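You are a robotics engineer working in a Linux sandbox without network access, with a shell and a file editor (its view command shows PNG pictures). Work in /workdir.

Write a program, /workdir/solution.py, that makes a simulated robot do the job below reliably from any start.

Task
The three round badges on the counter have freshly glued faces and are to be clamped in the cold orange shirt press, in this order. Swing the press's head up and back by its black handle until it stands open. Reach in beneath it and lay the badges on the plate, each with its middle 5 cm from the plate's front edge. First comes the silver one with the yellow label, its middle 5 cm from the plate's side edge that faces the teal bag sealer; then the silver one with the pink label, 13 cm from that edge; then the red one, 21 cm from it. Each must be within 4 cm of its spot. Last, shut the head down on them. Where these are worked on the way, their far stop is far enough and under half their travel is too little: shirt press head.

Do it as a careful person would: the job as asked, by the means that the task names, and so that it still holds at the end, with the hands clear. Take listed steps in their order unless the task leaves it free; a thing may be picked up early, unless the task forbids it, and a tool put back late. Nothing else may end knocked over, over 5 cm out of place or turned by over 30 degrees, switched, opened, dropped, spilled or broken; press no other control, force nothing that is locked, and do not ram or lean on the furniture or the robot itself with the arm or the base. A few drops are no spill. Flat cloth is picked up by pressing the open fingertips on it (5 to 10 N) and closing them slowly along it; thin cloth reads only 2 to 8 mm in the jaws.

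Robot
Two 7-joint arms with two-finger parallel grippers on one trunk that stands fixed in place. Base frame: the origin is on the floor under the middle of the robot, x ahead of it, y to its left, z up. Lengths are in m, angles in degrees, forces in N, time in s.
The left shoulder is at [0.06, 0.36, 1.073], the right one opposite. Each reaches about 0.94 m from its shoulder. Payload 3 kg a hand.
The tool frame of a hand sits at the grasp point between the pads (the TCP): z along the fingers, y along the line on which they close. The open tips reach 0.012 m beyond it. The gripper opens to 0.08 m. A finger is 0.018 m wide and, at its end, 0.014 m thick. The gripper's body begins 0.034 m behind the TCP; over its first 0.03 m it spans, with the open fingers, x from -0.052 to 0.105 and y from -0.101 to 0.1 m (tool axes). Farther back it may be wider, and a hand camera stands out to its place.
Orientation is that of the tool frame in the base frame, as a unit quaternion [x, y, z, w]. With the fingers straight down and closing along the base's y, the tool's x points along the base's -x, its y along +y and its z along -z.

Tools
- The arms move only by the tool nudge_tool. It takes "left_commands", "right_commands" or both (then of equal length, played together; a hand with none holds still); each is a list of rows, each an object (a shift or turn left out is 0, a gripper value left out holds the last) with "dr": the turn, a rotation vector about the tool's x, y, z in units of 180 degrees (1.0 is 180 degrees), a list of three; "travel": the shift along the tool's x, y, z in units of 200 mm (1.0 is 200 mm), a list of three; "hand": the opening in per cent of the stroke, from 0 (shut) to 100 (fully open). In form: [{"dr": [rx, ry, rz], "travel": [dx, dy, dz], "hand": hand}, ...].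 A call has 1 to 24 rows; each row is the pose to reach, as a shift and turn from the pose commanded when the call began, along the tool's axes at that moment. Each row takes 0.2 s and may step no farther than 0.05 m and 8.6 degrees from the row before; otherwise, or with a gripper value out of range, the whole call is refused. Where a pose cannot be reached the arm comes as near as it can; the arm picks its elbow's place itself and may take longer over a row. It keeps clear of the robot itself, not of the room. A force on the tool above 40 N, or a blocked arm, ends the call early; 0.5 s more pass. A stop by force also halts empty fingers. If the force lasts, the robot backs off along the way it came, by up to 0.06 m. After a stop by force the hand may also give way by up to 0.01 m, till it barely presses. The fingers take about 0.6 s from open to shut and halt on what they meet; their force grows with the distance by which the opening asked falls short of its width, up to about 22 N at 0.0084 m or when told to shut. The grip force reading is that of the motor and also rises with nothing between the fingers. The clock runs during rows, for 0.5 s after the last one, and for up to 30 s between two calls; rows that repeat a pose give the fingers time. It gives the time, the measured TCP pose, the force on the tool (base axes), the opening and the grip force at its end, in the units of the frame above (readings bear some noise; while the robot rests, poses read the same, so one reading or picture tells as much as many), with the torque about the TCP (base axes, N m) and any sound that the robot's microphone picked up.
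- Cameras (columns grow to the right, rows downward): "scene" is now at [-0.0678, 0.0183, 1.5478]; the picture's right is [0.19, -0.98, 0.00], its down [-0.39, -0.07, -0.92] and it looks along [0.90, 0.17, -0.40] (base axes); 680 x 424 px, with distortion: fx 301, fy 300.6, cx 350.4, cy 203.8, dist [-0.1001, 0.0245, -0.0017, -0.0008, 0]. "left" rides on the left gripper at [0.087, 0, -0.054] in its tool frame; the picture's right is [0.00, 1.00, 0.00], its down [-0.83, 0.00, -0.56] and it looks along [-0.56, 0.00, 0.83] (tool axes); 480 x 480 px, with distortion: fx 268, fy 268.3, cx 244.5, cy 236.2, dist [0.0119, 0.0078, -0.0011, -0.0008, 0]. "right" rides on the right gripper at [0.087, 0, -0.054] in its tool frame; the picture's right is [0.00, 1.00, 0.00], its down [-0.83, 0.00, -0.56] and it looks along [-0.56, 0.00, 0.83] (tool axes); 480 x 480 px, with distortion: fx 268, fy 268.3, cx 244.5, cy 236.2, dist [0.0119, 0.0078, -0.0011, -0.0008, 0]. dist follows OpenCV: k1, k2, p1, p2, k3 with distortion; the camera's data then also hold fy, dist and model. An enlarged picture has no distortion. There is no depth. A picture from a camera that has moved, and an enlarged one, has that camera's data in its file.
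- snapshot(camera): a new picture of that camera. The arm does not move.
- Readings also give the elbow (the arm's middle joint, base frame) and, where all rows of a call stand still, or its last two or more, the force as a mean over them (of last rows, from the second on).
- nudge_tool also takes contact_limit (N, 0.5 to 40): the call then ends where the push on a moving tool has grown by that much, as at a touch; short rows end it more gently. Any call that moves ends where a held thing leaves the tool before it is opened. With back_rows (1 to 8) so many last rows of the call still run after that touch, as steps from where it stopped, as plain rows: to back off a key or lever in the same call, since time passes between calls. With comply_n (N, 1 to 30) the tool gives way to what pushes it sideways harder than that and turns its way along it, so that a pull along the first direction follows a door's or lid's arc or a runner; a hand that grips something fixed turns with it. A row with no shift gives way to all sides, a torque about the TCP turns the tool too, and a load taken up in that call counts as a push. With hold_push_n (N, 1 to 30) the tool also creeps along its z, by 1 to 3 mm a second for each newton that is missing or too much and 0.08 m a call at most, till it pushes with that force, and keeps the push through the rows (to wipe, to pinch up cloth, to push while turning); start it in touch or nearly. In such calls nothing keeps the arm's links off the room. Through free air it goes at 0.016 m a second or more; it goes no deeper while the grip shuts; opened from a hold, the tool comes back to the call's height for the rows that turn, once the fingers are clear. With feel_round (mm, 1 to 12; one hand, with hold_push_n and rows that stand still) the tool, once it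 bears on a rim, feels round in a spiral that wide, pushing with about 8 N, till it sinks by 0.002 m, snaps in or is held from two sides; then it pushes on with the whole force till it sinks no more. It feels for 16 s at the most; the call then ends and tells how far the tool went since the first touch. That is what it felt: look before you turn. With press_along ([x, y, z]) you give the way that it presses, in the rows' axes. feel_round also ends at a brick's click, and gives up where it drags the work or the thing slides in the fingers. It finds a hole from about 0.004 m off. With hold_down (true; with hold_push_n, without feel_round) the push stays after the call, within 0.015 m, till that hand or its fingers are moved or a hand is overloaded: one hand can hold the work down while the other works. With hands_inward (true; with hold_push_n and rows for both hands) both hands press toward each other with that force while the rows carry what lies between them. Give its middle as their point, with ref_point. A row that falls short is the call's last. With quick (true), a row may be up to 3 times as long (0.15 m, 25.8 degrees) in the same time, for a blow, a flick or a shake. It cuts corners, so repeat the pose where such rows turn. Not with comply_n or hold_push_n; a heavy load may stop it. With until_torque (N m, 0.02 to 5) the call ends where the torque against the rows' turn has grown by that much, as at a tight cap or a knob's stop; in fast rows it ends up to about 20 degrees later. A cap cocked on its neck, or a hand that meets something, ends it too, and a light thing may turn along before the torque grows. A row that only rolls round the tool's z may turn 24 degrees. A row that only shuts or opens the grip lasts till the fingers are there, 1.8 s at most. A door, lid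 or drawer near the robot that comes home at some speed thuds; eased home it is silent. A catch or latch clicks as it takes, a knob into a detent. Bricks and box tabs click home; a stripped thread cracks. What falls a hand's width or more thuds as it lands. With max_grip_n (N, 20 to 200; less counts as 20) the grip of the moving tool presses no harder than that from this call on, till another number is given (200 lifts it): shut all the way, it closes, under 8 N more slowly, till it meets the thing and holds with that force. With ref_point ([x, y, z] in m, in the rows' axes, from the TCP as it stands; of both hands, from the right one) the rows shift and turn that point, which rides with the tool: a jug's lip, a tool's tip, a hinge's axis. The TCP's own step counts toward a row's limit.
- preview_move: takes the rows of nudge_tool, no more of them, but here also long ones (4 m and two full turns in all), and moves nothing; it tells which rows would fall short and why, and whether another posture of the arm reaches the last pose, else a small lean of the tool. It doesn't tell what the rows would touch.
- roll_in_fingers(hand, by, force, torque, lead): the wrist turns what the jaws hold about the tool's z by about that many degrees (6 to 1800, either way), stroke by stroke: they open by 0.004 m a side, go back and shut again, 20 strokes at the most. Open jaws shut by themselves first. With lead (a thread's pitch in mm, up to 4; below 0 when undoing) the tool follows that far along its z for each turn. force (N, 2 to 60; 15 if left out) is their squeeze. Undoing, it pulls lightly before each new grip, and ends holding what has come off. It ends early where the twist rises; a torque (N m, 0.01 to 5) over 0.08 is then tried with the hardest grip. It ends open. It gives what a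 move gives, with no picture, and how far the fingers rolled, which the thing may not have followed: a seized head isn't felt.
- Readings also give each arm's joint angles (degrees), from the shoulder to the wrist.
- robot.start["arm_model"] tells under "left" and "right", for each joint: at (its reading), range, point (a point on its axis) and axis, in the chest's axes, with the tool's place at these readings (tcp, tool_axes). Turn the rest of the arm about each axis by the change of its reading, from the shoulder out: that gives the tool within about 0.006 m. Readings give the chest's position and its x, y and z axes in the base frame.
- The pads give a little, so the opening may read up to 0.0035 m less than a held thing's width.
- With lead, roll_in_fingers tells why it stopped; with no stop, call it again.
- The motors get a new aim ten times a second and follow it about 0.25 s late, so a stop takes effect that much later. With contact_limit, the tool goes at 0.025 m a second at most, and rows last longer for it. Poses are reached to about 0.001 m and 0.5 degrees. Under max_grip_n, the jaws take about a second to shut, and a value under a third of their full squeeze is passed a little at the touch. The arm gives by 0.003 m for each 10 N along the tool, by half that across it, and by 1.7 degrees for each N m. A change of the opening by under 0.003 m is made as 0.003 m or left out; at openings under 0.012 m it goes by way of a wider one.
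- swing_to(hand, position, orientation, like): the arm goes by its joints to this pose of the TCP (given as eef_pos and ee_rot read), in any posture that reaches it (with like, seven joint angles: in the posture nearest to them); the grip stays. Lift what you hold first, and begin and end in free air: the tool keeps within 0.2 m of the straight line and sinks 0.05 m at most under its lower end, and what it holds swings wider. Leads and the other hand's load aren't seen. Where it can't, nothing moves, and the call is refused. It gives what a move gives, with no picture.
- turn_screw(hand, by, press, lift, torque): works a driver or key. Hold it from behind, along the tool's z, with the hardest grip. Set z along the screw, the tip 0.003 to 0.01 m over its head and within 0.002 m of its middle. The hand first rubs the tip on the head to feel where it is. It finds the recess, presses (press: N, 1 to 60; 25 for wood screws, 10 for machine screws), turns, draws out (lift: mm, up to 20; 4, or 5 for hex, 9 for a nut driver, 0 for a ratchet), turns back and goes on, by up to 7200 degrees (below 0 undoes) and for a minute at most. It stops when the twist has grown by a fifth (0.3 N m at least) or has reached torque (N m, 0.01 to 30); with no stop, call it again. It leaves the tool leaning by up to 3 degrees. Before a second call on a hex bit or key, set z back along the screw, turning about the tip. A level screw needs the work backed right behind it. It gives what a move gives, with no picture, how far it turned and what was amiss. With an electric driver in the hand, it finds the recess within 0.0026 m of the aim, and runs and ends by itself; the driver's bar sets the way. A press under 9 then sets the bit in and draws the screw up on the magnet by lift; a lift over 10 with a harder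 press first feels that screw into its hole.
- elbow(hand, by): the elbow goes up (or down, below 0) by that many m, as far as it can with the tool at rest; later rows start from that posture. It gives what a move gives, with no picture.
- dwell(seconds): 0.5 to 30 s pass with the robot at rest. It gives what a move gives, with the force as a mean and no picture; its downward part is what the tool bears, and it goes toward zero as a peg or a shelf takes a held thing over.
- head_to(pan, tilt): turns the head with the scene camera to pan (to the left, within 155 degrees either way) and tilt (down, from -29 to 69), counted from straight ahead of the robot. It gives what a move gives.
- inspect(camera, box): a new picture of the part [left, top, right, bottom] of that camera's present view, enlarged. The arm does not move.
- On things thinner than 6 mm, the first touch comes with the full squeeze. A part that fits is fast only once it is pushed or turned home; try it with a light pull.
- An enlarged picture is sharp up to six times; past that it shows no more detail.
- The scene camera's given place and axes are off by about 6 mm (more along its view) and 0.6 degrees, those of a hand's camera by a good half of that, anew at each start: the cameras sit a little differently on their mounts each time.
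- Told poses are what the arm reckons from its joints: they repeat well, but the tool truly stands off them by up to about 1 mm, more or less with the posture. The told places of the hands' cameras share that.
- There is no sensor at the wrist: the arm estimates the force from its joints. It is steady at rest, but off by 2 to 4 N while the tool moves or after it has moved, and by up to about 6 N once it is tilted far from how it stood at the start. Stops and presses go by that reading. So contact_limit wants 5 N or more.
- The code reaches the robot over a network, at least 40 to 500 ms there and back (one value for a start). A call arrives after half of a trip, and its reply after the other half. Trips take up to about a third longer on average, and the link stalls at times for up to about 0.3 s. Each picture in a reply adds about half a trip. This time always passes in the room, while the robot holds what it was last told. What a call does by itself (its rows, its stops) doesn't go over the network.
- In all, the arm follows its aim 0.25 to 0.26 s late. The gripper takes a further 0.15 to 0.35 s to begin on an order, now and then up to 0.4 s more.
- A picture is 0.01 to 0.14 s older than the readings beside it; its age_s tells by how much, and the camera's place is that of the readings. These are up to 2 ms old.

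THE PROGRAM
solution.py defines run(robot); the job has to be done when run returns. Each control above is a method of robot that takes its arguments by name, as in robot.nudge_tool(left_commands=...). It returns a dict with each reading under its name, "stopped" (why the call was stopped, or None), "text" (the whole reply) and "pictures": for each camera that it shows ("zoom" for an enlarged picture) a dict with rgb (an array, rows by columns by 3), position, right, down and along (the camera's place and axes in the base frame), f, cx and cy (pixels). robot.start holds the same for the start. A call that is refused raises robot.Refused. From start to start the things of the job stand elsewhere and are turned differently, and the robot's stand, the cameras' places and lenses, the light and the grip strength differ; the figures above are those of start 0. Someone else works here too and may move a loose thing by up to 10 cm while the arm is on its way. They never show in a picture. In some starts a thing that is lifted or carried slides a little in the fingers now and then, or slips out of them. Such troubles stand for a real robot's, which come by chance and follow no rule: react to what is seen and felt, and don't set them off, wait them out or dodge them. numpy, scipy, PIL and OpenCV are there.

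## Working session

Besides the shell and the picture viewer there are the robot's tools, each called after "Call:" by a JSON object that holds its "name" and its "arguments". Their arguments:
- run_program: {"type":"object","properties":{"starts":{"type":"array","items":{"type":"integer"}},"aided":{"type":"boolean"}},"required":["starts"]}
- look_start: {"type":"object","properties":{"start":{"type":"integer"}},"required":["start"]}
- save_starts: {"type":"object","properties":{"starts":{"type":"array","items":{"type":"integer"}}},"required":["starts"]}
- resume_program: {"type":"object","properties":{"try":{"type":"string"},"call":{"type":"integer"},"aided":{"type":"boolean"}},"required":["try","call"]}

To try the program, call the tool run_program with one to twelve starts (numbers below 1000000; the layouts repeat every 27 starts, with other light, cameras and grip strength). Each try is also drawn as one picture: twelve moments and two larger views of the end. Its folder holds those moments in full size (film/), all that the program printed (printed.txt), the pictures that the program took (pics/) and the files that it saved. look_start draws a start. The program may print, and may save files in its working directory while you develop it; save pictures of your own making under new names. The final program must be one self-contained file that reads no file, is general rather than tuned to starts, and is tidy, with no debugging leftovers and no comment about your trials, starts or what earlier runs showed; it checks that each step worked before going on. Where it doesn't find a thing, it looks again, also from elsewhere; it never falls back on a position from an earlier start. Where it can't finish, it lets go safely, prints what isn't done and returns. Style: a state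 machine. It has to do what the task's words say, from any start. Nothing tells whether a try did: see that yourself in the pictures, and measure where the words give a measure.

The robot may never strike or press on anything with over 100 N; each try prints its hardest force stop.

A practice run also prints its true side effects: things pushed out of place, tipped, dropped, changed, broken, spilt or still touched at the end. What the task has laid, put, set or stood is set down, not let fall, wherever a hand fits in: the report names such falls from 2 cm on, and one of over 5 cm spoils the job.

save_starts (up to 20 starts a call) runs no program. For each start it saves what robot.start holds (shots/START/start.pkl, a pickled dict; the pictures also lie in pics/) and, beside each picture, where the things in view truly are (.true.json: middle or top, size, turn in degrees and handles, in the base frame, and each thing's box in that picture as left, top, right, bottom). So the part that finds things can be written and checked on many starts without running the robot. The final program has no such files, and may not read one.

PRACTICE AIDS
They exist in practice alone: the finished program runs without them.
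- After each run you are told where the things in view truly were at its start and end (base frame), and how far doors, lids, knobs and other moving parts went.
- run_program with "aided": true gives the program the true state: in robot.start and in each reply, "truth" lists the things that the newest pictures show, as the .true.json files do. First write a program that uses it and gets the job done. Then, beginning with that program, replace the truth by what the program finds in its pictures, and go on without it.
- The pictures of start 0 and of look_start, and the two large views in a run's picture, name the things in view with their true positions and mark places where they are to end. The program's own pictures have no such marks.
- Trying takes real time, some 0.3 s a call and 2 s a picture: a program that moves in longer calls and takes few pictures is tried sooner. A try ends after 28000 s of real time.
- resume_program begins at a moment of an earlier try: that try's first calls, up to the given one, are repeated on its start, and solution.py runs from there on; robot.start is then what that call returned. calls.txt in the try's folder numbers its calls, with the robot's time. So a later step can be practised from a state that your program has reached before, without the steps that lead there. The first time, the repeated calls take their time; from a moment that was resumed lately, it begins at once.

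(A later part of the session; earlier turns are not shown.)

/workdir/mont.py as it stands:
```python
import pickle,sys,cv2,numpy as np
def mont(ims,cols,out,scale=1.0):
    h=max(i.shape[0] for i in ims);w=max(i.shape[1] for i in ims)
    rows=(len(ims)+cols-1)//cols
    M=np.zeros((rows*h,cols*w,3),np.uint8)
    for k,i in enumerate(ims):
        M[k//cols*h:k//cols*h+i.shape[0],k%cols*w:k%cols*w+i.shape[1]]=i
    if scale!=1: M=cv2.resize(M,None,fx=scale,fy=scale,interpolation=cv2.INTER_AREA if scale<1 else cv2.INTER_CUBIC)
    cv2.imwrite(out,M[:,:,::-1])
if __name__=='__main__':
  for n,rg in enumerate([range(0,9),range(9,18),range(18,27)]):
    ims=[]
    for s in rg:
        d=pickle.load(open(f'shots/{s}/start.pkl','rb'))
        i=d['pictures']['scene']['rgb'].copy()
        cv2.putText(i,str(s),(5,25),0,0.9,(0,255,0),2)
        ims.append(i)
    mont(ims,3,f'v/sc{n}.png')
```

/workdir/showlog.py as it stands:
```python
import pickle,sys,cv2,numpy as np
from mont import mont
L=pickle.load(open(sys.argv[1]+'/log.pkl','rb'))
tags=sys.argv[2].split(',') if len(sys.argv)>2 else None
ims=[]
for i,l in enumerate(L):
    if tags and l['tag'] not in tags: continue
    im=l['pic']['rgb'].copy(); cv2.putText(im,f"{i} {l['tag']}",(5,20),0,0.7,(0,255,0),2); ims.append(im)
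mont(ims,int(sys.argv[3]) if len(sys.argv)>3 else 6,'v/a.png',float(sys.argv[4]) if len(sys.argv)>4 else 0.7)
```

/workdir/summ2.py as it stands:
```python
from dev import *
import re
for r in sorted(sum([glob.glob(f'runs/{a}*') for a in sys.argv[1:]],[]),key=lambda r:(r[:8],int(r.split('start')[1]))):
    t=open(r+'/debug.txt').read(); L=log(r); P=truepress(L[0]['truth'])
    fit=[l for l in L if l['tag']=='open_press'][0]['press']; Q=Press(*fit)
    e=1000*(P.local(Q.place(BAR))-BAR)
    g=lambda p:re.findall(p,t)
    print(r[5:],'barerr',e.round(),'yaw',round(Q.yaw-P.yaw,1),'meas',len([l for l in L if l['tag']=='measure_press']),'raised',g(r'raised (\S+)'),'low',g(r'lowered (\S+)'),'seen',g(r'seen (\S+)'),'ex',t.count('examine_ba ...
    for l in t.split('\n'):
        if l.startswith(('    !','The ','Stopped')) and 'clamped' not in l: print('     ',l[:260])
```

Call:
{"name": "run_program", "arguments": {"starts": [26,3,5,6,9,10,11,14], "aided": true}}

```text
start 26: the program ran to its end; ended at 255 s after 135 calls; force stops 33, the hardest at 44 N; side effects: none; picture: runs/017_start26/film.png
truly, at the start (base frame, m): shirt press head middle [0.444, -0.634, 0.979], turned to -0.0 degrees (shut 0.0, open 55.0); badge blank middle [0.708, -0.336, 0.883], turned -119.0 degrees; shirt press platen top [0.434, -0.624, 0.955], turned -135.0 degrees; badge blank middle [0.823, -0.227, 0.883], turned -22.0 degrees; pin badge middle [0.773, -0.082, 0.883], turned 45.0 degrees
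truly, at the end (base frame, m): shirt press head middle [0.443, -0.634, 0.982], turned to 0.7 degrees (shut 0.0, open 55.0); badge blank middle [0.439, -0.432, 0.958], turned -131.0 degrees; shirt press platen top [0.434, -0.624, 0.955], turned -135.0 degrees; badge blank middle [0.381, -0.488, 0.958], turned -3.0 degrees; pin badge middle [0.327, -0.547, 0.958], turned 39.0 degrees
truly, parts that move: shirt press head turns from 0 (shut) to 55 (open) degrees: -0 at the start, -0 to 55 on the way, 0.7 at the end; shirt press heat knob turns from 0 (shut) to 120 (open) degrees: 0 at the start, 0 to 0 on the way, 0 at the end; shirt press power switch turns from -7 (shut) to 7 (open) degrees: -7 at the start, -7 to -7 on the way, -7 at the end; bag sealer timer knob turns from 0 (shut) to 270 (open) degrees: -0 at the start, -0 to -0 on the way, -0 at the end; bag sealer power switch turns from -7 (shut) to 7 (open) degrees: -7 at the start, -7 to -7 on the way, -7 at the end; bag sealer bar turns from 0 (shut) to 20 (open) degrees: -0 at the start, -0 to -0 on the way, -0 at the end; badge press lever turns from 0 (shut) to 53 (open) degrees: -0 at the start, -0 to -0 on the way, -0 at the end
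The three badges are clamped in the press.

start 3: the program ran to its end; ended at 236 s after 140 calls; force stops 19, the hardest at 47 N; side effects: none; picture: runs/017_start3/film.png
truly, at the start (base frame, m): shirt press head middle [0.762, -0.185, 0.979], turned to -0.0 degrees (shut 0.0, open 55.0); badge blank middle [0.611, 0.296, 0.883], turned 68.0 degrees; badge blank middle [0.562, 0.44, 0.883], turned -36.0 degrees; pin badge middle [0.58, 0.55, 0.883], turned 0.0 degrees
truly, at the end (base frame, m): shirt press head middle [0.762, -0.185, 0.982], turned to 0.7 degrees (shut 0.0, open 55.0); badge blank middle [0.616, -0.044, 0.958], turned 66.0 degrees; shirt press platen top [0.748, -0.185, 0.955], turned -90.0 degrees; badge blank middle [0.618, -0.126, 0.958], turned -116.0 degrees; pin badge middle [0.618, -0.205, 0.958], turned -96.0 degrees
truly, parts that move: shirt press head turns from 0 (shut) to 55 (open) degrees: -0 at the start, -0 to 55 on the way, 0.7 at the end; shirt press heat knob turns from 0 (shut) to 120 (open) degrees: 0 at the start, 0 to 0 on the way, 0 at the end; shirt press power switch turns from -7 (shut) to 7 (open) degrees: -7 at the start, -7 to -7 on the way, -7 at the end; bag sealer timer knob turns from 0 (shut) to 270 (open) degrees: -0 at the start, -0 to -0 on the way, -0 at the end; bag sealer power switch turns from -7 (shut) to 7 (open) degrees: -7 at the start, -7 to -7 on the way, -7 at the end; bag sealer bar turns from 0 (shut) to 20 (open) degrees: -0 at the start, -0 to -0 on the way, -0 at the end; badge press lever turns from 0 (shut) to 53 (open) degrees: -0 at the start, -0 to -0 on the way, -0 at the end; packing counter first bay top drawer slides from 0 (shut) to 381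 (open) mm: 0 at the start, 0 to 0 on the way, 0 at the end
The yellow badge slipped out of the fingers.
The three badges are clamped in the press.

start 5: the program ran to its end; ended at 219 s after 125 calls; force stops 22, the hardest at 47 N; side effects: none; picture: runs/017_start5/film.png
truly, at the start (base frame, m): shirt press head middle [0.762, -0.185, 0.979], turned to -0.0 degrees (shut 0.0, open 55.0); badge blank middle [0.544, 0.211, 0.883], turned -146.0 degrees; badge blank middle [0.751, 0.195, 0.883], turned -177.0 degrees; pin badge middle [0.583, 0.427, 0.883], turned -57.0 degrees
truly, at the end (base frame, m): shirt press head middle [0.762, -0.185, 0.982], turned to 0.7 degrees (shut 0.0, open 55.0); badge blank middle [0.614, -0.047, 0.958], turned -132.0 degrees; shirt press platen top [0.748, -0.185, 0.955], turned -90.0 degrees; badge blank middle [0.615, -0.126, 0.958], turned 135.0 degrees; pin badge middle [0.615, -0.207, 0.958], turned -120.0 degrees
truly, parts that move: shirt press head turns from 0 (shut) to 55 (open) degrees: -0 at the start, -0 to 55 on the way, 0.7 at the end; shirt press heat knob turns from 0 (shut) to 120 (open) degrees: 0 at the start, 0 to 0 on the way, 0 at the end; shirt press power switch turns from -7 (shut) to 7 (open) degrees: -7 at the start, -7 to -7 on the way, -7 at the end; bag sealer timer knob turns from 0 (shut) to 270 (open) degrees: -0 at the start, -0 to -0 on the way, -0 at the end; bag sealer power switch turns from -7 (shut) to 7 (open) degrees: -7 at the start, -7 to -7 on the way, -7 at the end; bag sealer bar turns from 0 (shut) to 20 (open) degrees: -0 at the start, -0 to -0 on the way, -0 at the end; badge press lever turns from 0 (shut) to 53 (open) degrees: -0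 at the start, -0 to -0 on the way, -0 at the end
The three badges are clamped in the press.

start 6: the program ran to its end; ended at 216 s after 127 calls; force stops 20, the hardest at 46 N; side effects: none; picture: runs/017_start6/film.png
truly, at the start (base frame, m): shirt press head middle [0.762, -0.185, 0.979], turned to -0.0 degrees (shut 0.0, open 55.0); badge blank middle [0.677, 0.346, 0.883], turned 68.0 degrees; shirt press platen top [0.748, -0.185, 0.955], turned -90.0 degrees; badge blank middle [0.546, 0.373, 0.883], turned -100.0 degrees; pin badge middle [0.562, 0.458, 0.883], turned -100.0 degrees
truly, at the end (base frame, m): shirt press head middle [0.762, -0.185, 0.982], turned to 0.7 degrees (shut 0.0, open 55.0); badge blank middle [0.611, -0.045, 0.958], turned 34.0 degrees; shirt press platen top [0.748, -0.185, 0.955], turned -90.0 degrees; badge blank middle [0.613, -0.127, 0.958], turned -146.0 degrees; pin badge middle [0.614, -0.206, 0.958], turned 174.0 degrees
truly, parts that move: shirt press head turns from 0 (shut) to 55 (open) degrees: -0 at the start, -0 to 55 on the way, 0.7 at the end; shirt press heat knob turns from 0 (shut) to 120 (open) degrees: 0 at the start, 0 to 0 on the way, 0 at the end; shirt press power switch turns from -7 (shut) to 7 (open) degrees: -7 at the start, -7 to -7 on the way, -7 at the end; bag sealer timer knob turns from 0 (shut) to 270 (open) degrees: -0 at the start, -0 to -0 on the way, -0 at the end; bag sealer power switch turns from -7 (shut) to 7 (open) degrees: -7 at the start, -7 to -7 on the way, -7 at the end; bag sealer bar turns from 0 (shut) to 20 (open) degrees: -0 at the start, -0 to -0 on the way, -0 at the end; badge press lever turns from 0 (shut) to 53 (open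) degrees: -0 at the start, -0 to -0 on the way, -0 at the end
The three badges are clamped in the press.

start 9: the program ran to its end; ended at 216 s after 120 calls; force stops 17, the hardest at 46 N; side effects: none; picture: runs/017_start9/film.png
truly, at the start (base frame, m): shirt press head middle [0.762, -0.185, 0.979], turned to -0.0 degrees (shut 0.0, open 55.0); badge blank middle [0.604, 0.239, 0.883], turned -148.0 degrees; shirt press platen top [0.748, -0.185, 0.955], turned -90.0 degrees; badge blank middle [0.71, 0.255, 0.883], turned 161.0 degrees; pin badge middle [0.567, 0.454, 0.883], turned 150.0 degrees
truly, at the end (base frame, m): shirt press head middle [0.762, -0.185, 0.982], turned to 0.7 degrees (shut 0.0, open 55.0); badge blank middle [0.61, -0.05, 0.958], turned -167.0 degrees; shirt press platen top [0.748, -0.185, 0.955], turned -90.0 degrees; badge blank middle [0.612, -0.129, 0.958], turned 109.0 degrees; pin badge middle [0.615, -0.212, 0.958], turned 84.0 degrees
truly, parts that move: shirt press head turns from 0 (shut) to 55 (open) degrees: -0 at the start, -0 to 55 on the way, 0.7 at the end; shirt press heat knob turns from 0 (shut) to 120 (open) degrees: 0 at the start, 0 to 0 on the way, 0 at the end; shirt press power switch turns from -7 (shut) to 7 (open) degrees: -7 at the start, -7 to -7 on the way, -7 at the end; bag sealer timer knob turns from 0 (shut) to 270 (open) degrees: -0 at the start, -0 to -0 on the way, -0 at the end; bag sealer power switch turns from -7 (shut) to 7 (open) degrees: -7 at the start, -7 to -7 on the way, -7 at the end; bag sealer bar turns from 0 (shut) to 20 (open) degrees: -0 at the start, -0 to -0 on the way, -0 at the end; badge press lever turns from 0 (shut) to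 53 (open) degrees: -0 at the start, -0 to -0 on the way, -0 at the end
The three badges are clamped in the press.

start 10: the program ran to its end; ended at 256 s after 165 calls; force stops 14, the hardest at 48 N; side effects: none; picture: runs/017_start10/film.png
truly, at the start (base frame, m): shirt press head middle [0.762, -0.185, 0.979], turned to -0.0 degrees (shut 0.0, open 55.0); badge blank middle [0.675, 0.21, 0.883], turned 125.0 degrees; badge blank middle [0.554, 0.343, 0.883], turned 157.0 degrees; pin badge middle [0.583, 0.459, 0.883], turned -148.0 degrees
truly, at the end (base frame, m): shirt press head middle [0.762, -0.185, 0.982], turned to 0.7 degrees (shut 0.0, open 55.0); badge blank middle [0.615, -0.045, 0.958], turned 108.0 degrees; shirt press platen top [0.748, -0.185, 0.955], turned -90.0 degrees; badge blank middle [0.615, -0.126, 0.958], turned 83.0 degrees; pin badge middle [0.615, -0.206, 0.958], turned 168.0 degrees
truly, parts that move: shirt press head turns from 0 (shut) to 55 (open) degrees: -0 at the start, -0 to 55 on the way, 0.7 at the end; shirt press heat knob turns from 0 (shut) to 120 (open) degrees: 0 at the start, 0 to 0 on the way, 0 at the end; shirt press power switch turns from -7 (shut) to 7 (open) degrees: -7 at the start, -7 to -7 on the way, -7 at the end; bag sealer timer knob turns from 0 (shut) to 270 (open) degrees: -0 at the start, -0 to -0 on the way, -0 at the end; bag sealer power switch turns from -7 (shut) to 7 (open) degrees: -7 at the start, -7 to -7 on the way, -7 at the end; bag sealer bar turns from 0 (shut) to 20 (open) degrees: -0 at the start, -0 to -0 on the way, -0 at the end; badge press lever turns from 0 (shut) to 53 (open) degrees: -0 at the start, -0 to -0 on the way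, -0 at the end
The yellow badge slipped out of the fingers.
The red badge slipped out of the fingers.
The red badge slipped out of the fingers.
The three badges are clamped in the press.

start 11: the program ran to its end; ended at 218 s after 125 calls; force stops 17, the hardest at 48 N; side effects: none; picture: runs/017_start11/film.png
truly, at the start (base frame, m): shirt press head middle [0.762, -0.185, 0.979], turned to -0.0 degrees (shut 0.0, open 55.0); badge blank middle [0.744, 0.429, 0.883], turned -17.0 degrees; badge blank middle [0.733, 0.258, 0.883], turned -144.0 degrees; pin badge middle [0.624, 0.436, 0.883], turned -176.0 degrees
truly, at the end (base frame, m): shirt press head middle [0.762, -0.185, 0.982], turned to 0.7 degrees (shut 0.0, open 55.0); badge blank middle [0.612, -0.048, 0.958], turned -60.0 degrees; shirt press platen top [0.748, -0.185, 0.955], turned -90.0 degrees; badge blank middle [0.612, -0.128, 0.958], turned 163.0 degrees; pin badge middle [0.612, -0.21, 0.958], turned 118.0 degrees
truly, parts that move: shirt press head turns from 0 (shut) to 55 (open) degrees: -0 at the start, -0 to 55 on the way, 0.7 at the end; shirt press heat knob turns from 0 (shut) to 120 (open) degrees: 0 at the start, 0 to 0 on the way, 0 at the end; shirt press power switch turns from -7 (shut) to 7 (open) degrees: -7 at the start, -7 to -7 on the way, -7 at the end; bag sealer timer knob turns from 0 (shut) to 270 (open) degrees: -0 at the start, -0 to -0 on the way, -0 at the end; bag sealer power switch turns from -7 (shut) to 7 (open) degrees: -7 at the start, -7 to -7 on the way, -7 at the end; bag sealer bar turns from 0 (shut) to 20 (open) degrees: -0 at the start, -0 to -0 on the way, -0 at the end; badge press lever turns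 from 0 (shut) to 53 (open) degrees: -0 at the start, -0 to -0 on the way, -0 at the end
The three badges are clamped in the press.

start 14: the program ran to its end; ended at 207 s after 128 calls; force stops 23, the hardest at 46 N; side effects: none; picture: runs/017_start14/film.png
truly, at the start (base frame, m): shirt press head middle [0.762, -0.185, 0.979], turned to -0.0 degrees (shut 0.0, open 55.0); badge blank middle [0.735, 0.233, 0.883], turned -30.0 degrees; shirt press platen top [0.748, -0.185, 0.955], turned -90.0 degrees; badge blank middle [0.587, 0.309, 0.883], turned -152.0 degrees; pin badge middle [0.563, 0.41, 0.883], turned 154.0 degrees
truly, at the end (base frame, m): shirt press head middle [0.762, -0.185, 0.982], turned to 0.7 degrees (shut 0.0, open 55.0); badge blank middle [0.617, -0.048, 0.958], turned -56.0 degrees; shirt press platen top [0.748, -0.185, 0.955], turned -90.0 degrees; badge blank middle [0.615, -0.127, 0.958], turned 166.0 degrees; pin badge middle [0.619, -0.212, 0.958], turned 81.0 degrees
truly, parts that move: shirt press head turns from 0 (shut) to 55 (open) degrees: -0 at the start, -0 to 55 on the way, 0.7 at the end; shirt press heat knob turns from 0 (shut) to 120 (open) degrees: 0 at the start, 0 to 0 on the way, 0 at the end; shirt press power switch turns from -7 (shut) to 7 (open) degrees: -7 at the start, -7 to -7 on the way, -7 at the end; bag sealer timer knob turns from 0 (shut) to 270 (open) degrees: -0 at the start, -0 to -0 on the way, -0 at the end; bag sealer power switch turns from -7 (shut) to 7 (open) degrees: -7 at the start, -7 to -7 on the way, -7 at the end; bag sealer bar turns from 0 (shut) to 20 (open) degrees: -0 at the start, -0 to -0 on the way, -0 at the end; badge press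 lever turns from 0 (shut) to 53 (open) degrees: -0 at the start, -0 to -0 on the way, -0 at the end
The three badges are clamped in the press.
```

```bash
cd /workdir && python summ2.py 017 | cut -c1-400; cut -c1-170 runs/017_start10/debug.txt | sed -n '8,60p'; python showlog.py runs/017_start10 open_press,examine_badge,grasp_badge,check_plate,shut_press 7 0.55
```

```text
017_start3 barerr [-0.  0. -0.] yaw -0.2 meas 2 raised ['55.3'] low ['0.43'] seen ['53.75', '3.5'] ex 5 srch 1 touch ['1.2', '0.4', '-0.1', '-0.3', '0.3', '0.1', '2.6'] lean ['l0', 'l0', 'l0', 'l8'] w ['543', '55', '565', '557']
          ! 86.3 nudge_tool stopped in row 4 (left hand): the held thing left the tool; the commanded pose is now the  heard: thud [0.612 0.061 0.993] [24, 18, 5, 106, -2, 56, 1]
      The yellow badge slipped out of the fingers.
017_start5 barerr [-0. -1. -1.] yaw -0.1 meas 1 raised ['55.3'] low ['0.26'] seen ['53.75', '3.5'] ex 3 srch 1 touch ['1.2', '0.1', '0.1', '0.0', '0.2', '-0.2'] lean ['r0', 'l0', 'l8'] w ['564', '564', '554']
017_start6 barerr [-0. -1. -1.] yaw -0.2 meas 1 raised ['55.35'] low ['0.39'] seen ['53.75', '3.25'] ex 4 srch 1 touch ['1.8', '0.0', '0.0', '-0.2', '-0.1', '0.1'] lean ['l0', 'l0', 'l0', 'l8'] w ['542', '8', '566', '562']
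017_start9 barerr [-1. -3. -2.] yaw -0.1 meas 1 raised ['55.54'] low ['0.38'] seen ['53.25', '2.25'] ex 3 srch 1 touch ['2.3', '-0.1', '0.6', '-0.1', '-0.1', '0.4'] lean ['r8', 'l0', 'l8'] w ['565', '558', '545']
017_start10 barerr [-0.  1. -1.] yaw 0.5 meas 2 raised ['55.27'] low ['-0.01'] seen ['53.75', '3.25'] ex 8 srch 1 touch ['1.6', '0.5', '-0.3', '-0.2', '0.3', '-0.1', '-0.3', '0.2', '0.3'] lean ['l0', 'l0', 'l0', 'l8', 'l8', 'l8'] w ['541', '541', '55', '563', '564', '562']
          ! 79.6 nudge_tool stopped in row 7 (left hand): the held thing left the tool; the commanded pose is now the  [ 0.613 -0.044  0.994] [29, 28, 9, 91, -5, 61, 2]
      The yellow badge slipped out of the fingers.
          ! 158.5 nudge_tool stopped in row 11 (left hand): the held thing left the tool; the commanded pose is now the [0.585 0.15  0.919] [21, 13, 1, 129, 3, 30, -17]
      The red badge slipped out of the fingers.
          ! 180.2 nudge_tool stopped in row 3 (left hand): the held thing left the tool; the commanded pose is now the  [0.591 0.07  0.993] [20, 11, 8, 118, 0, 43, -16]
      The red badge slipped out of the fingers.
017_start11 barerr [-1. -1. -1.] yaw 0.2 meas 2 raised ['55.45'] low ['0.46'] seen ['53.5', '3.5'] ex 3 srch 1 touch ['0.8', '0.1', '0.0', '0.3', '0.2', '0.0'] lean ['l0', 'l0', 'l8'] w ['559', '553', '541']
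017_start14 barerr [ 0. -1. -0.] yaw -0.2 meas 2 raised ['55.27'] low ['0.19'] seen ['53.75', '1.0'] ex 3 srch 1 touch ['0.6', '0.1', '0.1', '0.0', '0.1', '-0.4'] lean ['l0', 'l0', 'l8'] w ['566', '562', '548']
017_start26 barerr [-0. -1.  0.] yaw -0.2 meas 1 raised ['55.09'] low ['0.26'] seen ['54.5', '3.75'] ex 3 srch 1 touch ['0.5', '-0.2', '0.1', '-0.4', '-0.1', '-0.4'] lean ['r0', 'r0', 'r0'] w ['565', '567', '563']
    angle 55.0
59.2 search_badge yellow #3
59.2 examine_badge yellow #4
    at [0.674 0.209 0.879] left lean 0.0 twists 0 0 room [0.135 0.16 ] slide None
    touch 1.6
    width 0.0541 carry_badge
    ! 79.6 nudge_tool stopped in row 7 (left hand): the held thing left the tool; the commanded pose is now the  [ 0.613 -0.044  0.994] [29, 28, 9, 91, -5, 61, 2]
The yellow badge slipped out of the fingers.
80.4 examine_badge yellow #6
    at [ 0.612 -0.026  0.955] left lean 0.0 twists 0 0 room [0.16 0.16] slide None
    touch 0.5
    width 0.0541 carry_badge
    touch -0.3
103.7 check_plate pink #8
    off {'yellow': [-0.0, -2.0]}
107.0 examine_badge pink #9
    at [0.552 0.342 0.881] left lean 0.0 twists 10 -20 room [0.048 0.078] slide None
    touch -0.2
    width 0.055 carry_badge
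    touch 0.3
135.6 check_plate red #11
    off {'pink': [-1.0, -2.0], 'yellow': [-0.0, -2.0]}
139.4 examine_badge red #12
    at [0.582 0.457 0.881] left lean 8.0 twists 0 -15 room [0.075 0.093] slide None
    touch -0.1
    width 0.0563 carry_badge
    ! 158.5 nudge_tool stopped in row 11 (left hand): the held thing left the tool; the commanded pose is now the [0.585 0.15  0.919] [21, 13, 1, 129, 3, 30, -17]
The red badge slipped out of the fingers.
159.3 examine_badge red #14
162.2 examine_badge red #15
    at [0.583 0.228 0.881] left lean 8.0 twists 0 -15 room [0.096 0.086] slide None
    touch -0.3
    width 0.0564 carry_badge
    ! 180.2 nudge_tool stopped in row 3 (left hand): the held thing left the tool; the commanded pose is now the  [0.591 0.07  0.993] [20, 11, 8, 118, 0, 43, -16]
The red badge slipped out of the fingers.
181.0 examine_badge red #17
183.5 examine_badge red #18
    at [0.586 0.115 0.88 ] left lean 8.0 twists -20 -15 room [0.145 0.085] slide None
    touch 0.2
    width 0.0562 carry_badge
    touch 0.3
208.5 check_plate  #20
    off {'red': [-2.0, -2.0], 'pink': [0.0, -2.0], 'yellow': [-0.0, -2.0]}
212.1 shut_press  #21
    moved False {'red': [7.0, -0.0], 'pink': [7.0, 2.0], 'yellow': [6.0, 5.0]}
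    lowered -0.01 [26.0, -2.0, -19.0, 134.0, -68.0, 6.0, -108.0]
    seen 3.25
    angle 0.0
The three badges are clamped in the press.
```

View /workdir/v/a.png

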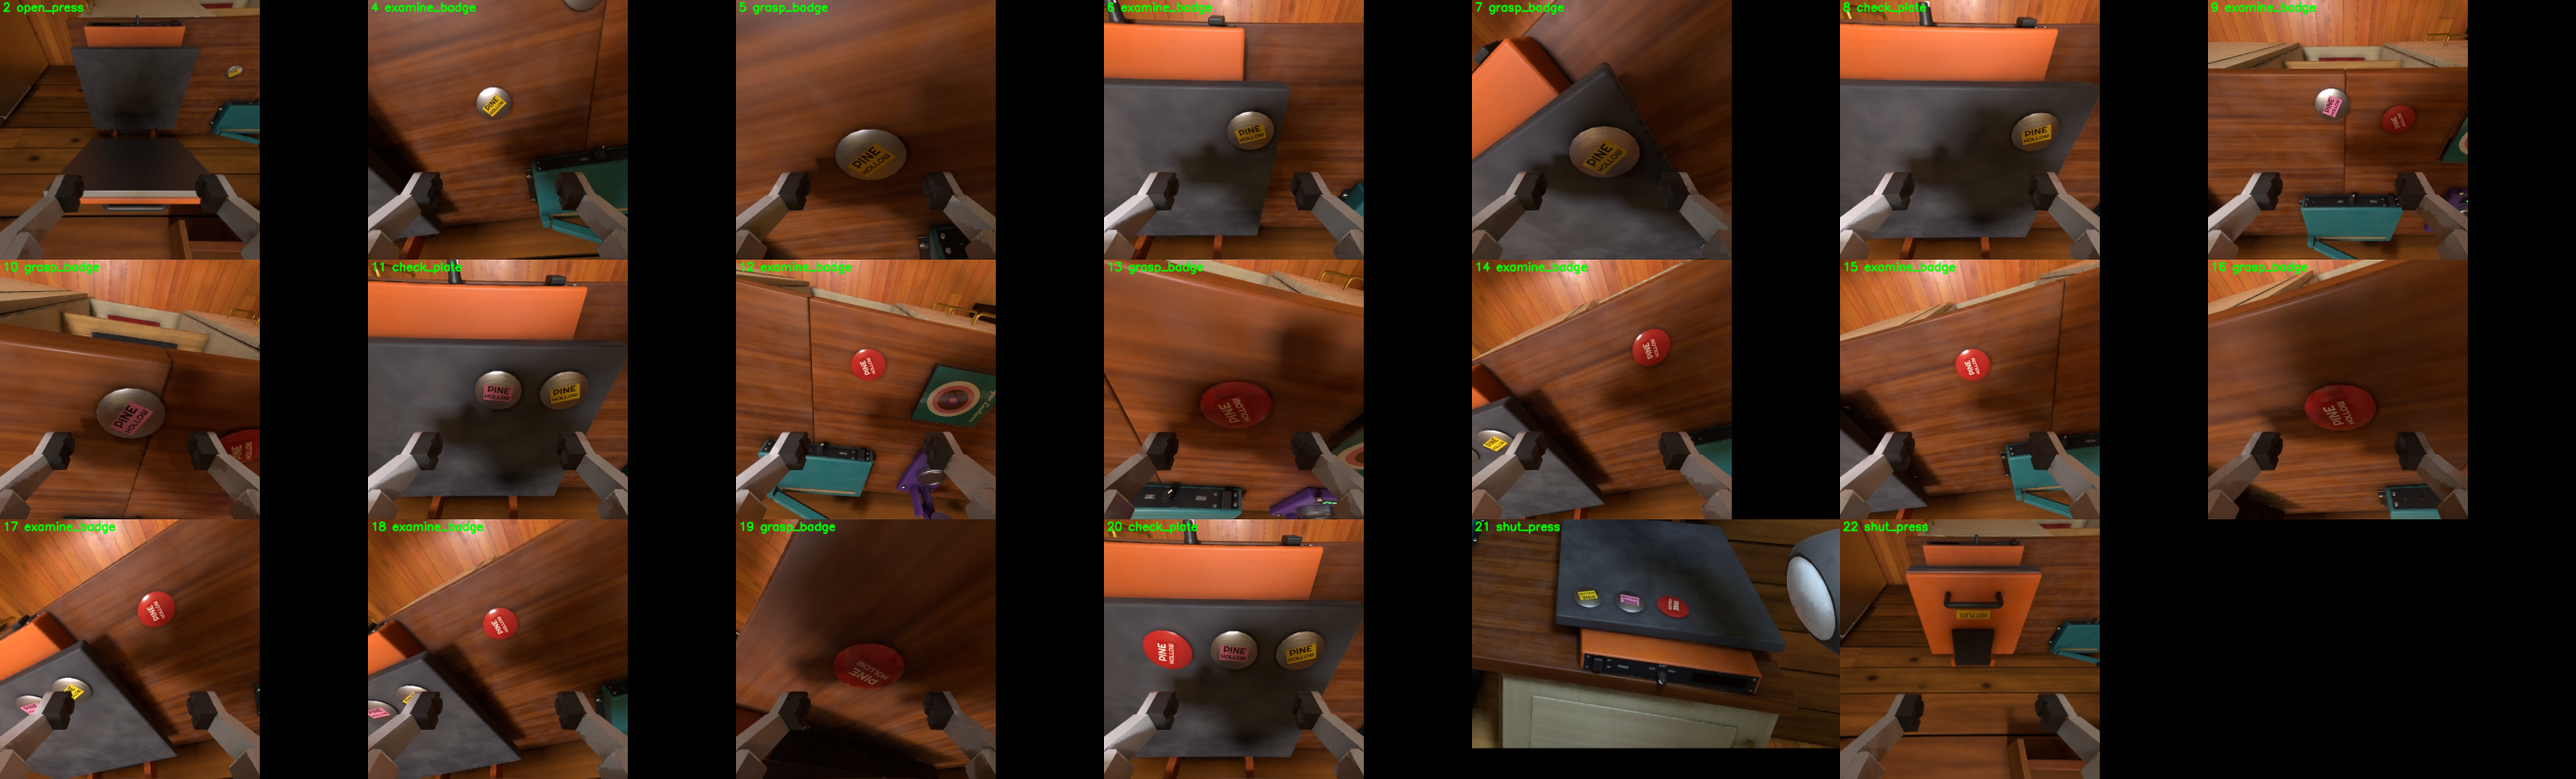

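```bash
cd /workdir && ls && cat build.sh && wc -l src/*.py && cat src/a_motion.py
```

```text
__pycache__
base.py
build.sh
cam.py
dev.py
evalb.py
kin.py
mont.py
ov.py
pics
probe_open.py
runs
shots
showlog.py
solution.py
src
src_old
start0
summ.py
summ2.py
t1.py
t2.py
t3.py
t4.py
t5.py
t6.py
t7.py
t8.py
v
#!/bin/bash
cd /workdir
if [ "$1" = debug ]; then cat src/[a-z]_*.py > solution.py; else cat src/[a-y]_*.py > solution.py; fi
python -m py_compile solution.py && wc -l solution.py
  264 src/a_motion.py
  134 src/b_press.py
   95 src/c_view.py
  135 src/d_findpress.py
   83 src/e_findbadge.py
   51 src/f_plan.py
  357 src/g_job.py
  120 src/proto.py
   63 src/z_debug.py
 1302 total
"""Clamp three badges in the shirt press: open it, lay the badges on the plate, shut it."""
from collections import Counter, namedtuple
from functools import cached_property

import cv2
import numpy as np
from scipy.optimize import least_squares
from scipy.spatial.transform import Rotation

UP = np.array([0.0, 0.0, 1.0])

# The robot (metres, degrees, newtons).
SHOULDERS = {"left": np.array([0.06, 0.36, 1.073]), "right": np.array([0.06, -0.36, 1.073])}
MIRROR = {"left": -1.0, "right": 1.0}
FINGERS_DOWN = np.diag([-1.0, 1.0, -1.0])
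TIP, FINGER_HALF_WIDTH = 0.012, 0.009
FINGER_OUT = 0.047              # middle of an open finger from the TCP
WRIST = (0.207, 0.088)          # wrist centre behind the TCP, and beside the tool's axis
ARM_SPAN = (0.235, 0.705)       # shoulder to wrist centre, folded and nearly stretched
TWIST_RANGE = (-100.0, 190.0)   # turn of the hanging right hand from its arm's direction
REST_JOINTS = [0, -20, 0, 80, 0, 115, 0]
OPEN, SHUT = 100, 0
# Balls that stand for the gripper's body, its camera and the wrist: place in the tool frame, and radius.
HAND = np.array([[0.0, across, -0.056, 0.023] for across in (-0.08, -0.04, 0.0, 0.04, 0.08)]
                + [[0.0, across, -0.09, 0.03] for across in (-0.07, 0.0, 0.07)]
                + [[0.0, 0.0, behind, 0.055] for behind in (-0.14, -0.19, -0.235)]
                + [[0.088, 0.0, -0.064, 0.022], [-0.035, 0.0, -0.062, 0.02]])

# The press, in its own axes: from the hinge backwards, to the left, and up.
BAR = np.array([-0.375, 0.0, 0.053])
BAR_RADIUS, POST = 0.010, 0.080
FRONT, REAR, HALF_WIDTH = -0.434, -0.056, 0.197
HEAD_TOP, HEAD_UNDER, PLATE_TOP, COUNTER = -0.010, -0.045, -0.045, -0.120
PLATE = (-0.428, -0.068, 0.190)     # front, rear and half width of the plate
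LABEL = (-0.314, -0.273, 0.061)     # the same of the warning label
HINGE_ARM = (-0.221, 0.086)         # front and half width of the black arm that carries the head
BASE_BOX = np.array([[-0.48, -HALF_WIDTH, COUNTER - 0.1], [0.05, HALF_WIDTH, PLATE_TOP]])
HEAD_BOX = np.array([[FRONT, -HALF_WIDTH, HEAD_UNDER], [0.0, HALF_WIDTH, BAR[2]]])
FAR_STOP = 55.0
LANE, ASIDE = -0.378, 0.33          # a hanging hand clears the open head before the one or beyond the other
TRAVEL_HEIGHT = 0.05

# The badges, in their order, with the distance of each from the plate's side edge.
BADGES = {"yellow": 0.05, "pink": 0.13, "red": 0.21}
FROM_FRONT = 0.05
BADGE_RADIUS, RIM_HEIGHT, FACE_HEIGHT = 0.029, 0.002, 0.008
LIFT = 0.025                        # a badge is carried this high over the counter and the plate
ON_SPOT = 0.02


class GiveUp(Exception):
    """The job cannot be finished."""


# Geometry

def sin(degrees):
    return np.sin(np.radians(degrees))


def cos(degrees):
    return np.cos(np.radians(degrees))


def turn(axis, degrees):
    return Rotation.from_euler(axis, degrees, degrees=True).as_matrix()


def wrap(degrees):
    return (degrees + 180.0) % 360.0 - 180.0


def bearing(vector):
    return float(np.degrees(np.arctan2(vector[1], vector[0])))


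def direction(degrees):
    """The level unit vector, or vectors, with this bearing."""
    return np.stack([cos(degrees), sin(degrees), 0.0 * degrees], -1)


def apart(a, b):
    """Distance over the ground."""
    return np.linalg.norm(np.subtract(a, b)[..., :2], axis=-1)


def at_height(point, height):
    return np.array([point[0], point[1], height])


def grid(centre, reach, cell):
    """A level square of points round the centre; rows run along x, columns along y."""
    steps = np.arange(-round(reach / cell), round(reach / cell) + 1) * cell
    x, y = np.meshgrid(steps, steps, indexing="ij")
    return np.stack([x, y, np.zeros_like(x)], -1) + centre


def box_distance(points, box):
    return np.linalg.norm(points - np.clip(points, *box), axis=-1)


def hanging(yaw, lean=0.0):
    """Fingers down, leaning towards the direction yaw, the camera on the other side."""
    return turn("z", yaw) @ turn("y", -lean) @ FINGERS_DOWN


def touch_height(lean):
    """How high the TCP of a hanging hand is over a surface that its fingertips touch."""
    return TIP * cos(lean) + FINGER_HALF_WIDTH * abs(sin(lean))


def between(start, end, step, angle=7.5):
    """Poses from start (left out) to end, at most step and angle apart."""
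    (p0, r0), (p1, r1) = start, end
    twist = Rotation.from_matrix(r0.T @ r1).as_rotvec()
    count = int(np.ceil(max(np.linalg.norm(p1 - p0) / step, np.degrees(np.linalg.norm(twist)) / angle, 1.0)))
    return [(p0 + (p1 - p0) * k / count, r0 @ Rotation.from_rotvec(twist * k / count).as_matrix())
            for k in range(1, count + 1)]


# The robot

class Link:
    """The robot's controls, its newest readings and its newest scene picture."""

    def __init__(self, robot):
        self.robot = robot
        self.readings = robot.start
        self.scene = View(robot.start["pictures"]["scene"])

    def call(self, control, **arguments):
        self.readings = getattr(self.robot, control)(**arguments)
        return self.readings

    def snapshot(self, camera):
        return View(self.robot.snapshot(camera=camera)["pictures"][camera])

    def turn_head(self, pan, tilt):
        self.call("head_to", pan=float(np.clip(pan, -150.0, 150.0)), tilt=float(np.clip(tilt, -25.0, 65.0)))
        self.scene = self.snapshot("scene")
        return self.scene

    def watch(self, points):
        """An enlarged scene picture that takes in the points."""
        points = np.reshape(points, (-1, 3))
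        if not self.scene.holds(self.scene.project(points), 10.0).all():
            way = points.mean(0) - self.scene.position
            self.turn_head(bearing(way), np.degrees(np.arctan2(-way[2], np.hypot(way[0], way[1]))))
        pixels = self.scene.project(points)
        box = np.clip([pixels.min(0) - 10.0, pixels.max(0) + 10.0], 0.0, self.scene.size)
        return View(self.robot.inspect(camera="scene", box=[int(edge) for edge in box.ravel()])["pictures"]["zoom"])


class Arm:
    """One arm, moved by poses (place and axes of the tool) in the base frame."""

    def __init__(self, link, side):
        self.link, self.side = link, side
        self.shoulder, self.mirror = SHOULDERS[side], MIRROR[side]
        self.rest = self.shoulder + [0.32, -0.04 * self.mirror, 0.35]
        self.aim = self.pose
        self.mount = mount_error(View(link.readings["pictures"][side]), self.aim)

    def snapshot(self):
        view = self.link.snapshot(self.side)
        view.position += self.mount @ view.axes
        return view

    def reading(self, name):
        return np.array(self.link.readings[f"{self.side}_{name}"])

    @property
    def pose(self):
        return self.reading("eef_pos"), Rotation.from_quat(self.reading("ee_rot")).as_matrix()

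    @property
    def yaw(self):
        return bearing(self.aim[1][:, 1]) - 90.0

    @property
    def lean(self):
        return float(np.degrees(np.arcsin(-self.aim[1][2, 0])))

    @property
    def holds_badge(self):
        return abs(self.reading("grip_width") - 2.0 * BADGE_RADIUS) < 0.009

    def heading(self, point):
        return bearing(point - self.shoulder)

    def twist(self, point, yaw):
        """The hand's turn from the arm's direction, counted within the wrist's range."""
        middle = np.mean(TWIST_RANGE) * self.mirror
        return wrap(yaw - self.heading(point) - middle) + middle

    def stretch(self, point, frame):
        """How far the wrist's centre is from the shoulder in this pose."""
        x, y, z = (point - self.shoulder) @ frame
        return float(np.hypot(np.hypot(x, y) - WRIST[1], z - WRIST[0]))

    def within_reach(self, point, frame):
        """The pose, drawn back towards the shoulder as far as is needed to reach it."""
        outward = direction(self.heading(point))
        while self.stretch(point, frame) > ARM_SPAN[1] and apart(point, self.shoulder) > 0.3:
            point = point - 0.002 * outward
        return point, frame

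    def rows(self, poses, grip):
        p0, r0 = self.aim
        rows = [{"travel": (r0.T @ (p - p0) / 0.2).tolist(),
                 "dr": (Rotation.from_matrix(r0.T @ r).as_rotvec() / np.pi).tolist()} for p, r in poses]
        return rows if grip is None else [dict(row, hand=grip) for row in rows]

    def move(self, poses, step=0.04, grip=None, **options):
        """Go through the poses. Returns why the arm was stopped, or None."""
        path = [self.aim]
        for pose in poses:
            path += between(path[-1], pose, step)
        for first in range(1, len(path), 24):
            part = between(self.aim, path[first], 0.049, 8.4) + path[first + 1:first + 24]
            for rows in filter(None, (part[:-24], part[-24:])):
                reply = self.link.call("nudge_tool", **{f"{self.side}_commands": self.rows(rows, grip)}, **options)
                self.aim = self.pose if reply["stopped"] or self.fell_short(rows[-1]) else rows[-1]
                if reply["stopped"]:
                    return reply["stopped"]
        return None

    def fell_short(self, pose):
        """Whether the tool stands off the pose although nothing pushes it."""
        off = len(between(self.pose, pose, 0.003, 1.5)) > 1
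        return off and np.linalg.norm(self.reading("wrist_force")) < 10.0

    def shift(self, offset, **options):
        return self.move([(self.aim[0] + offset, self.aim[1])], **options)

        return self.move([self.aim] * 4, grip=opening)

    def hang(self, point, yaw, lean=0.0, step=0.04, **options):
        """Go straight to a hanging pose, turning the way that the wrist allows."""
        start = np.r_[self.aim[0], self.twist(self.aim[0], self.yaw), self.lean]
        end = np.r_[point, self.twist(point, yaw), lean]
        count = int(np.ceil(max(np.linalg.norm((end - start)[:3]) / step, abs(end[3] - start[3]) / 6.0, 1.0)))
        poses = [self.within_reach(way[:3], hanging(self.heading(way[:3]) + way[3], way[4]))
                 for way in np.linspace(start, end, count + 1)[1:]]
        return self.move(poses, step=step * 1.1, **options)

    def feel_down(self, height):
        """Lower the hand gently to the touch. Returns how far above the expected height that came."""
        point, frame = self.aim
        self.move([(at_height(point, height + 0.012), frame)], step=0.015)
        for limit in (6.0, 9.0):
            self.move([(at_height(point, height - 0.012), frame)], step=0.0015, contact_limit=limit)
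            if self.pose[0][2] < height + 0.005:
                break
        return self.pose[0][2] - height

    def park(self):
        """Hold the open hand up before the shoulder, with the elbow up."""
        self.hang(self.rest, 0.0, grip=OPEN)
        if np.abs(self.reading("joint angles") - REST_JOINTS)[[2, 4]].max() > 30.0:
            self.link.call("swing_to", hand=self.side, position=self.rest.tolist(), like=REST_JOINTS,
                           orientation=Rotation.from_matrix(hanging(0.0)).as_quat().tolist())
            self.aim = self.pose
```

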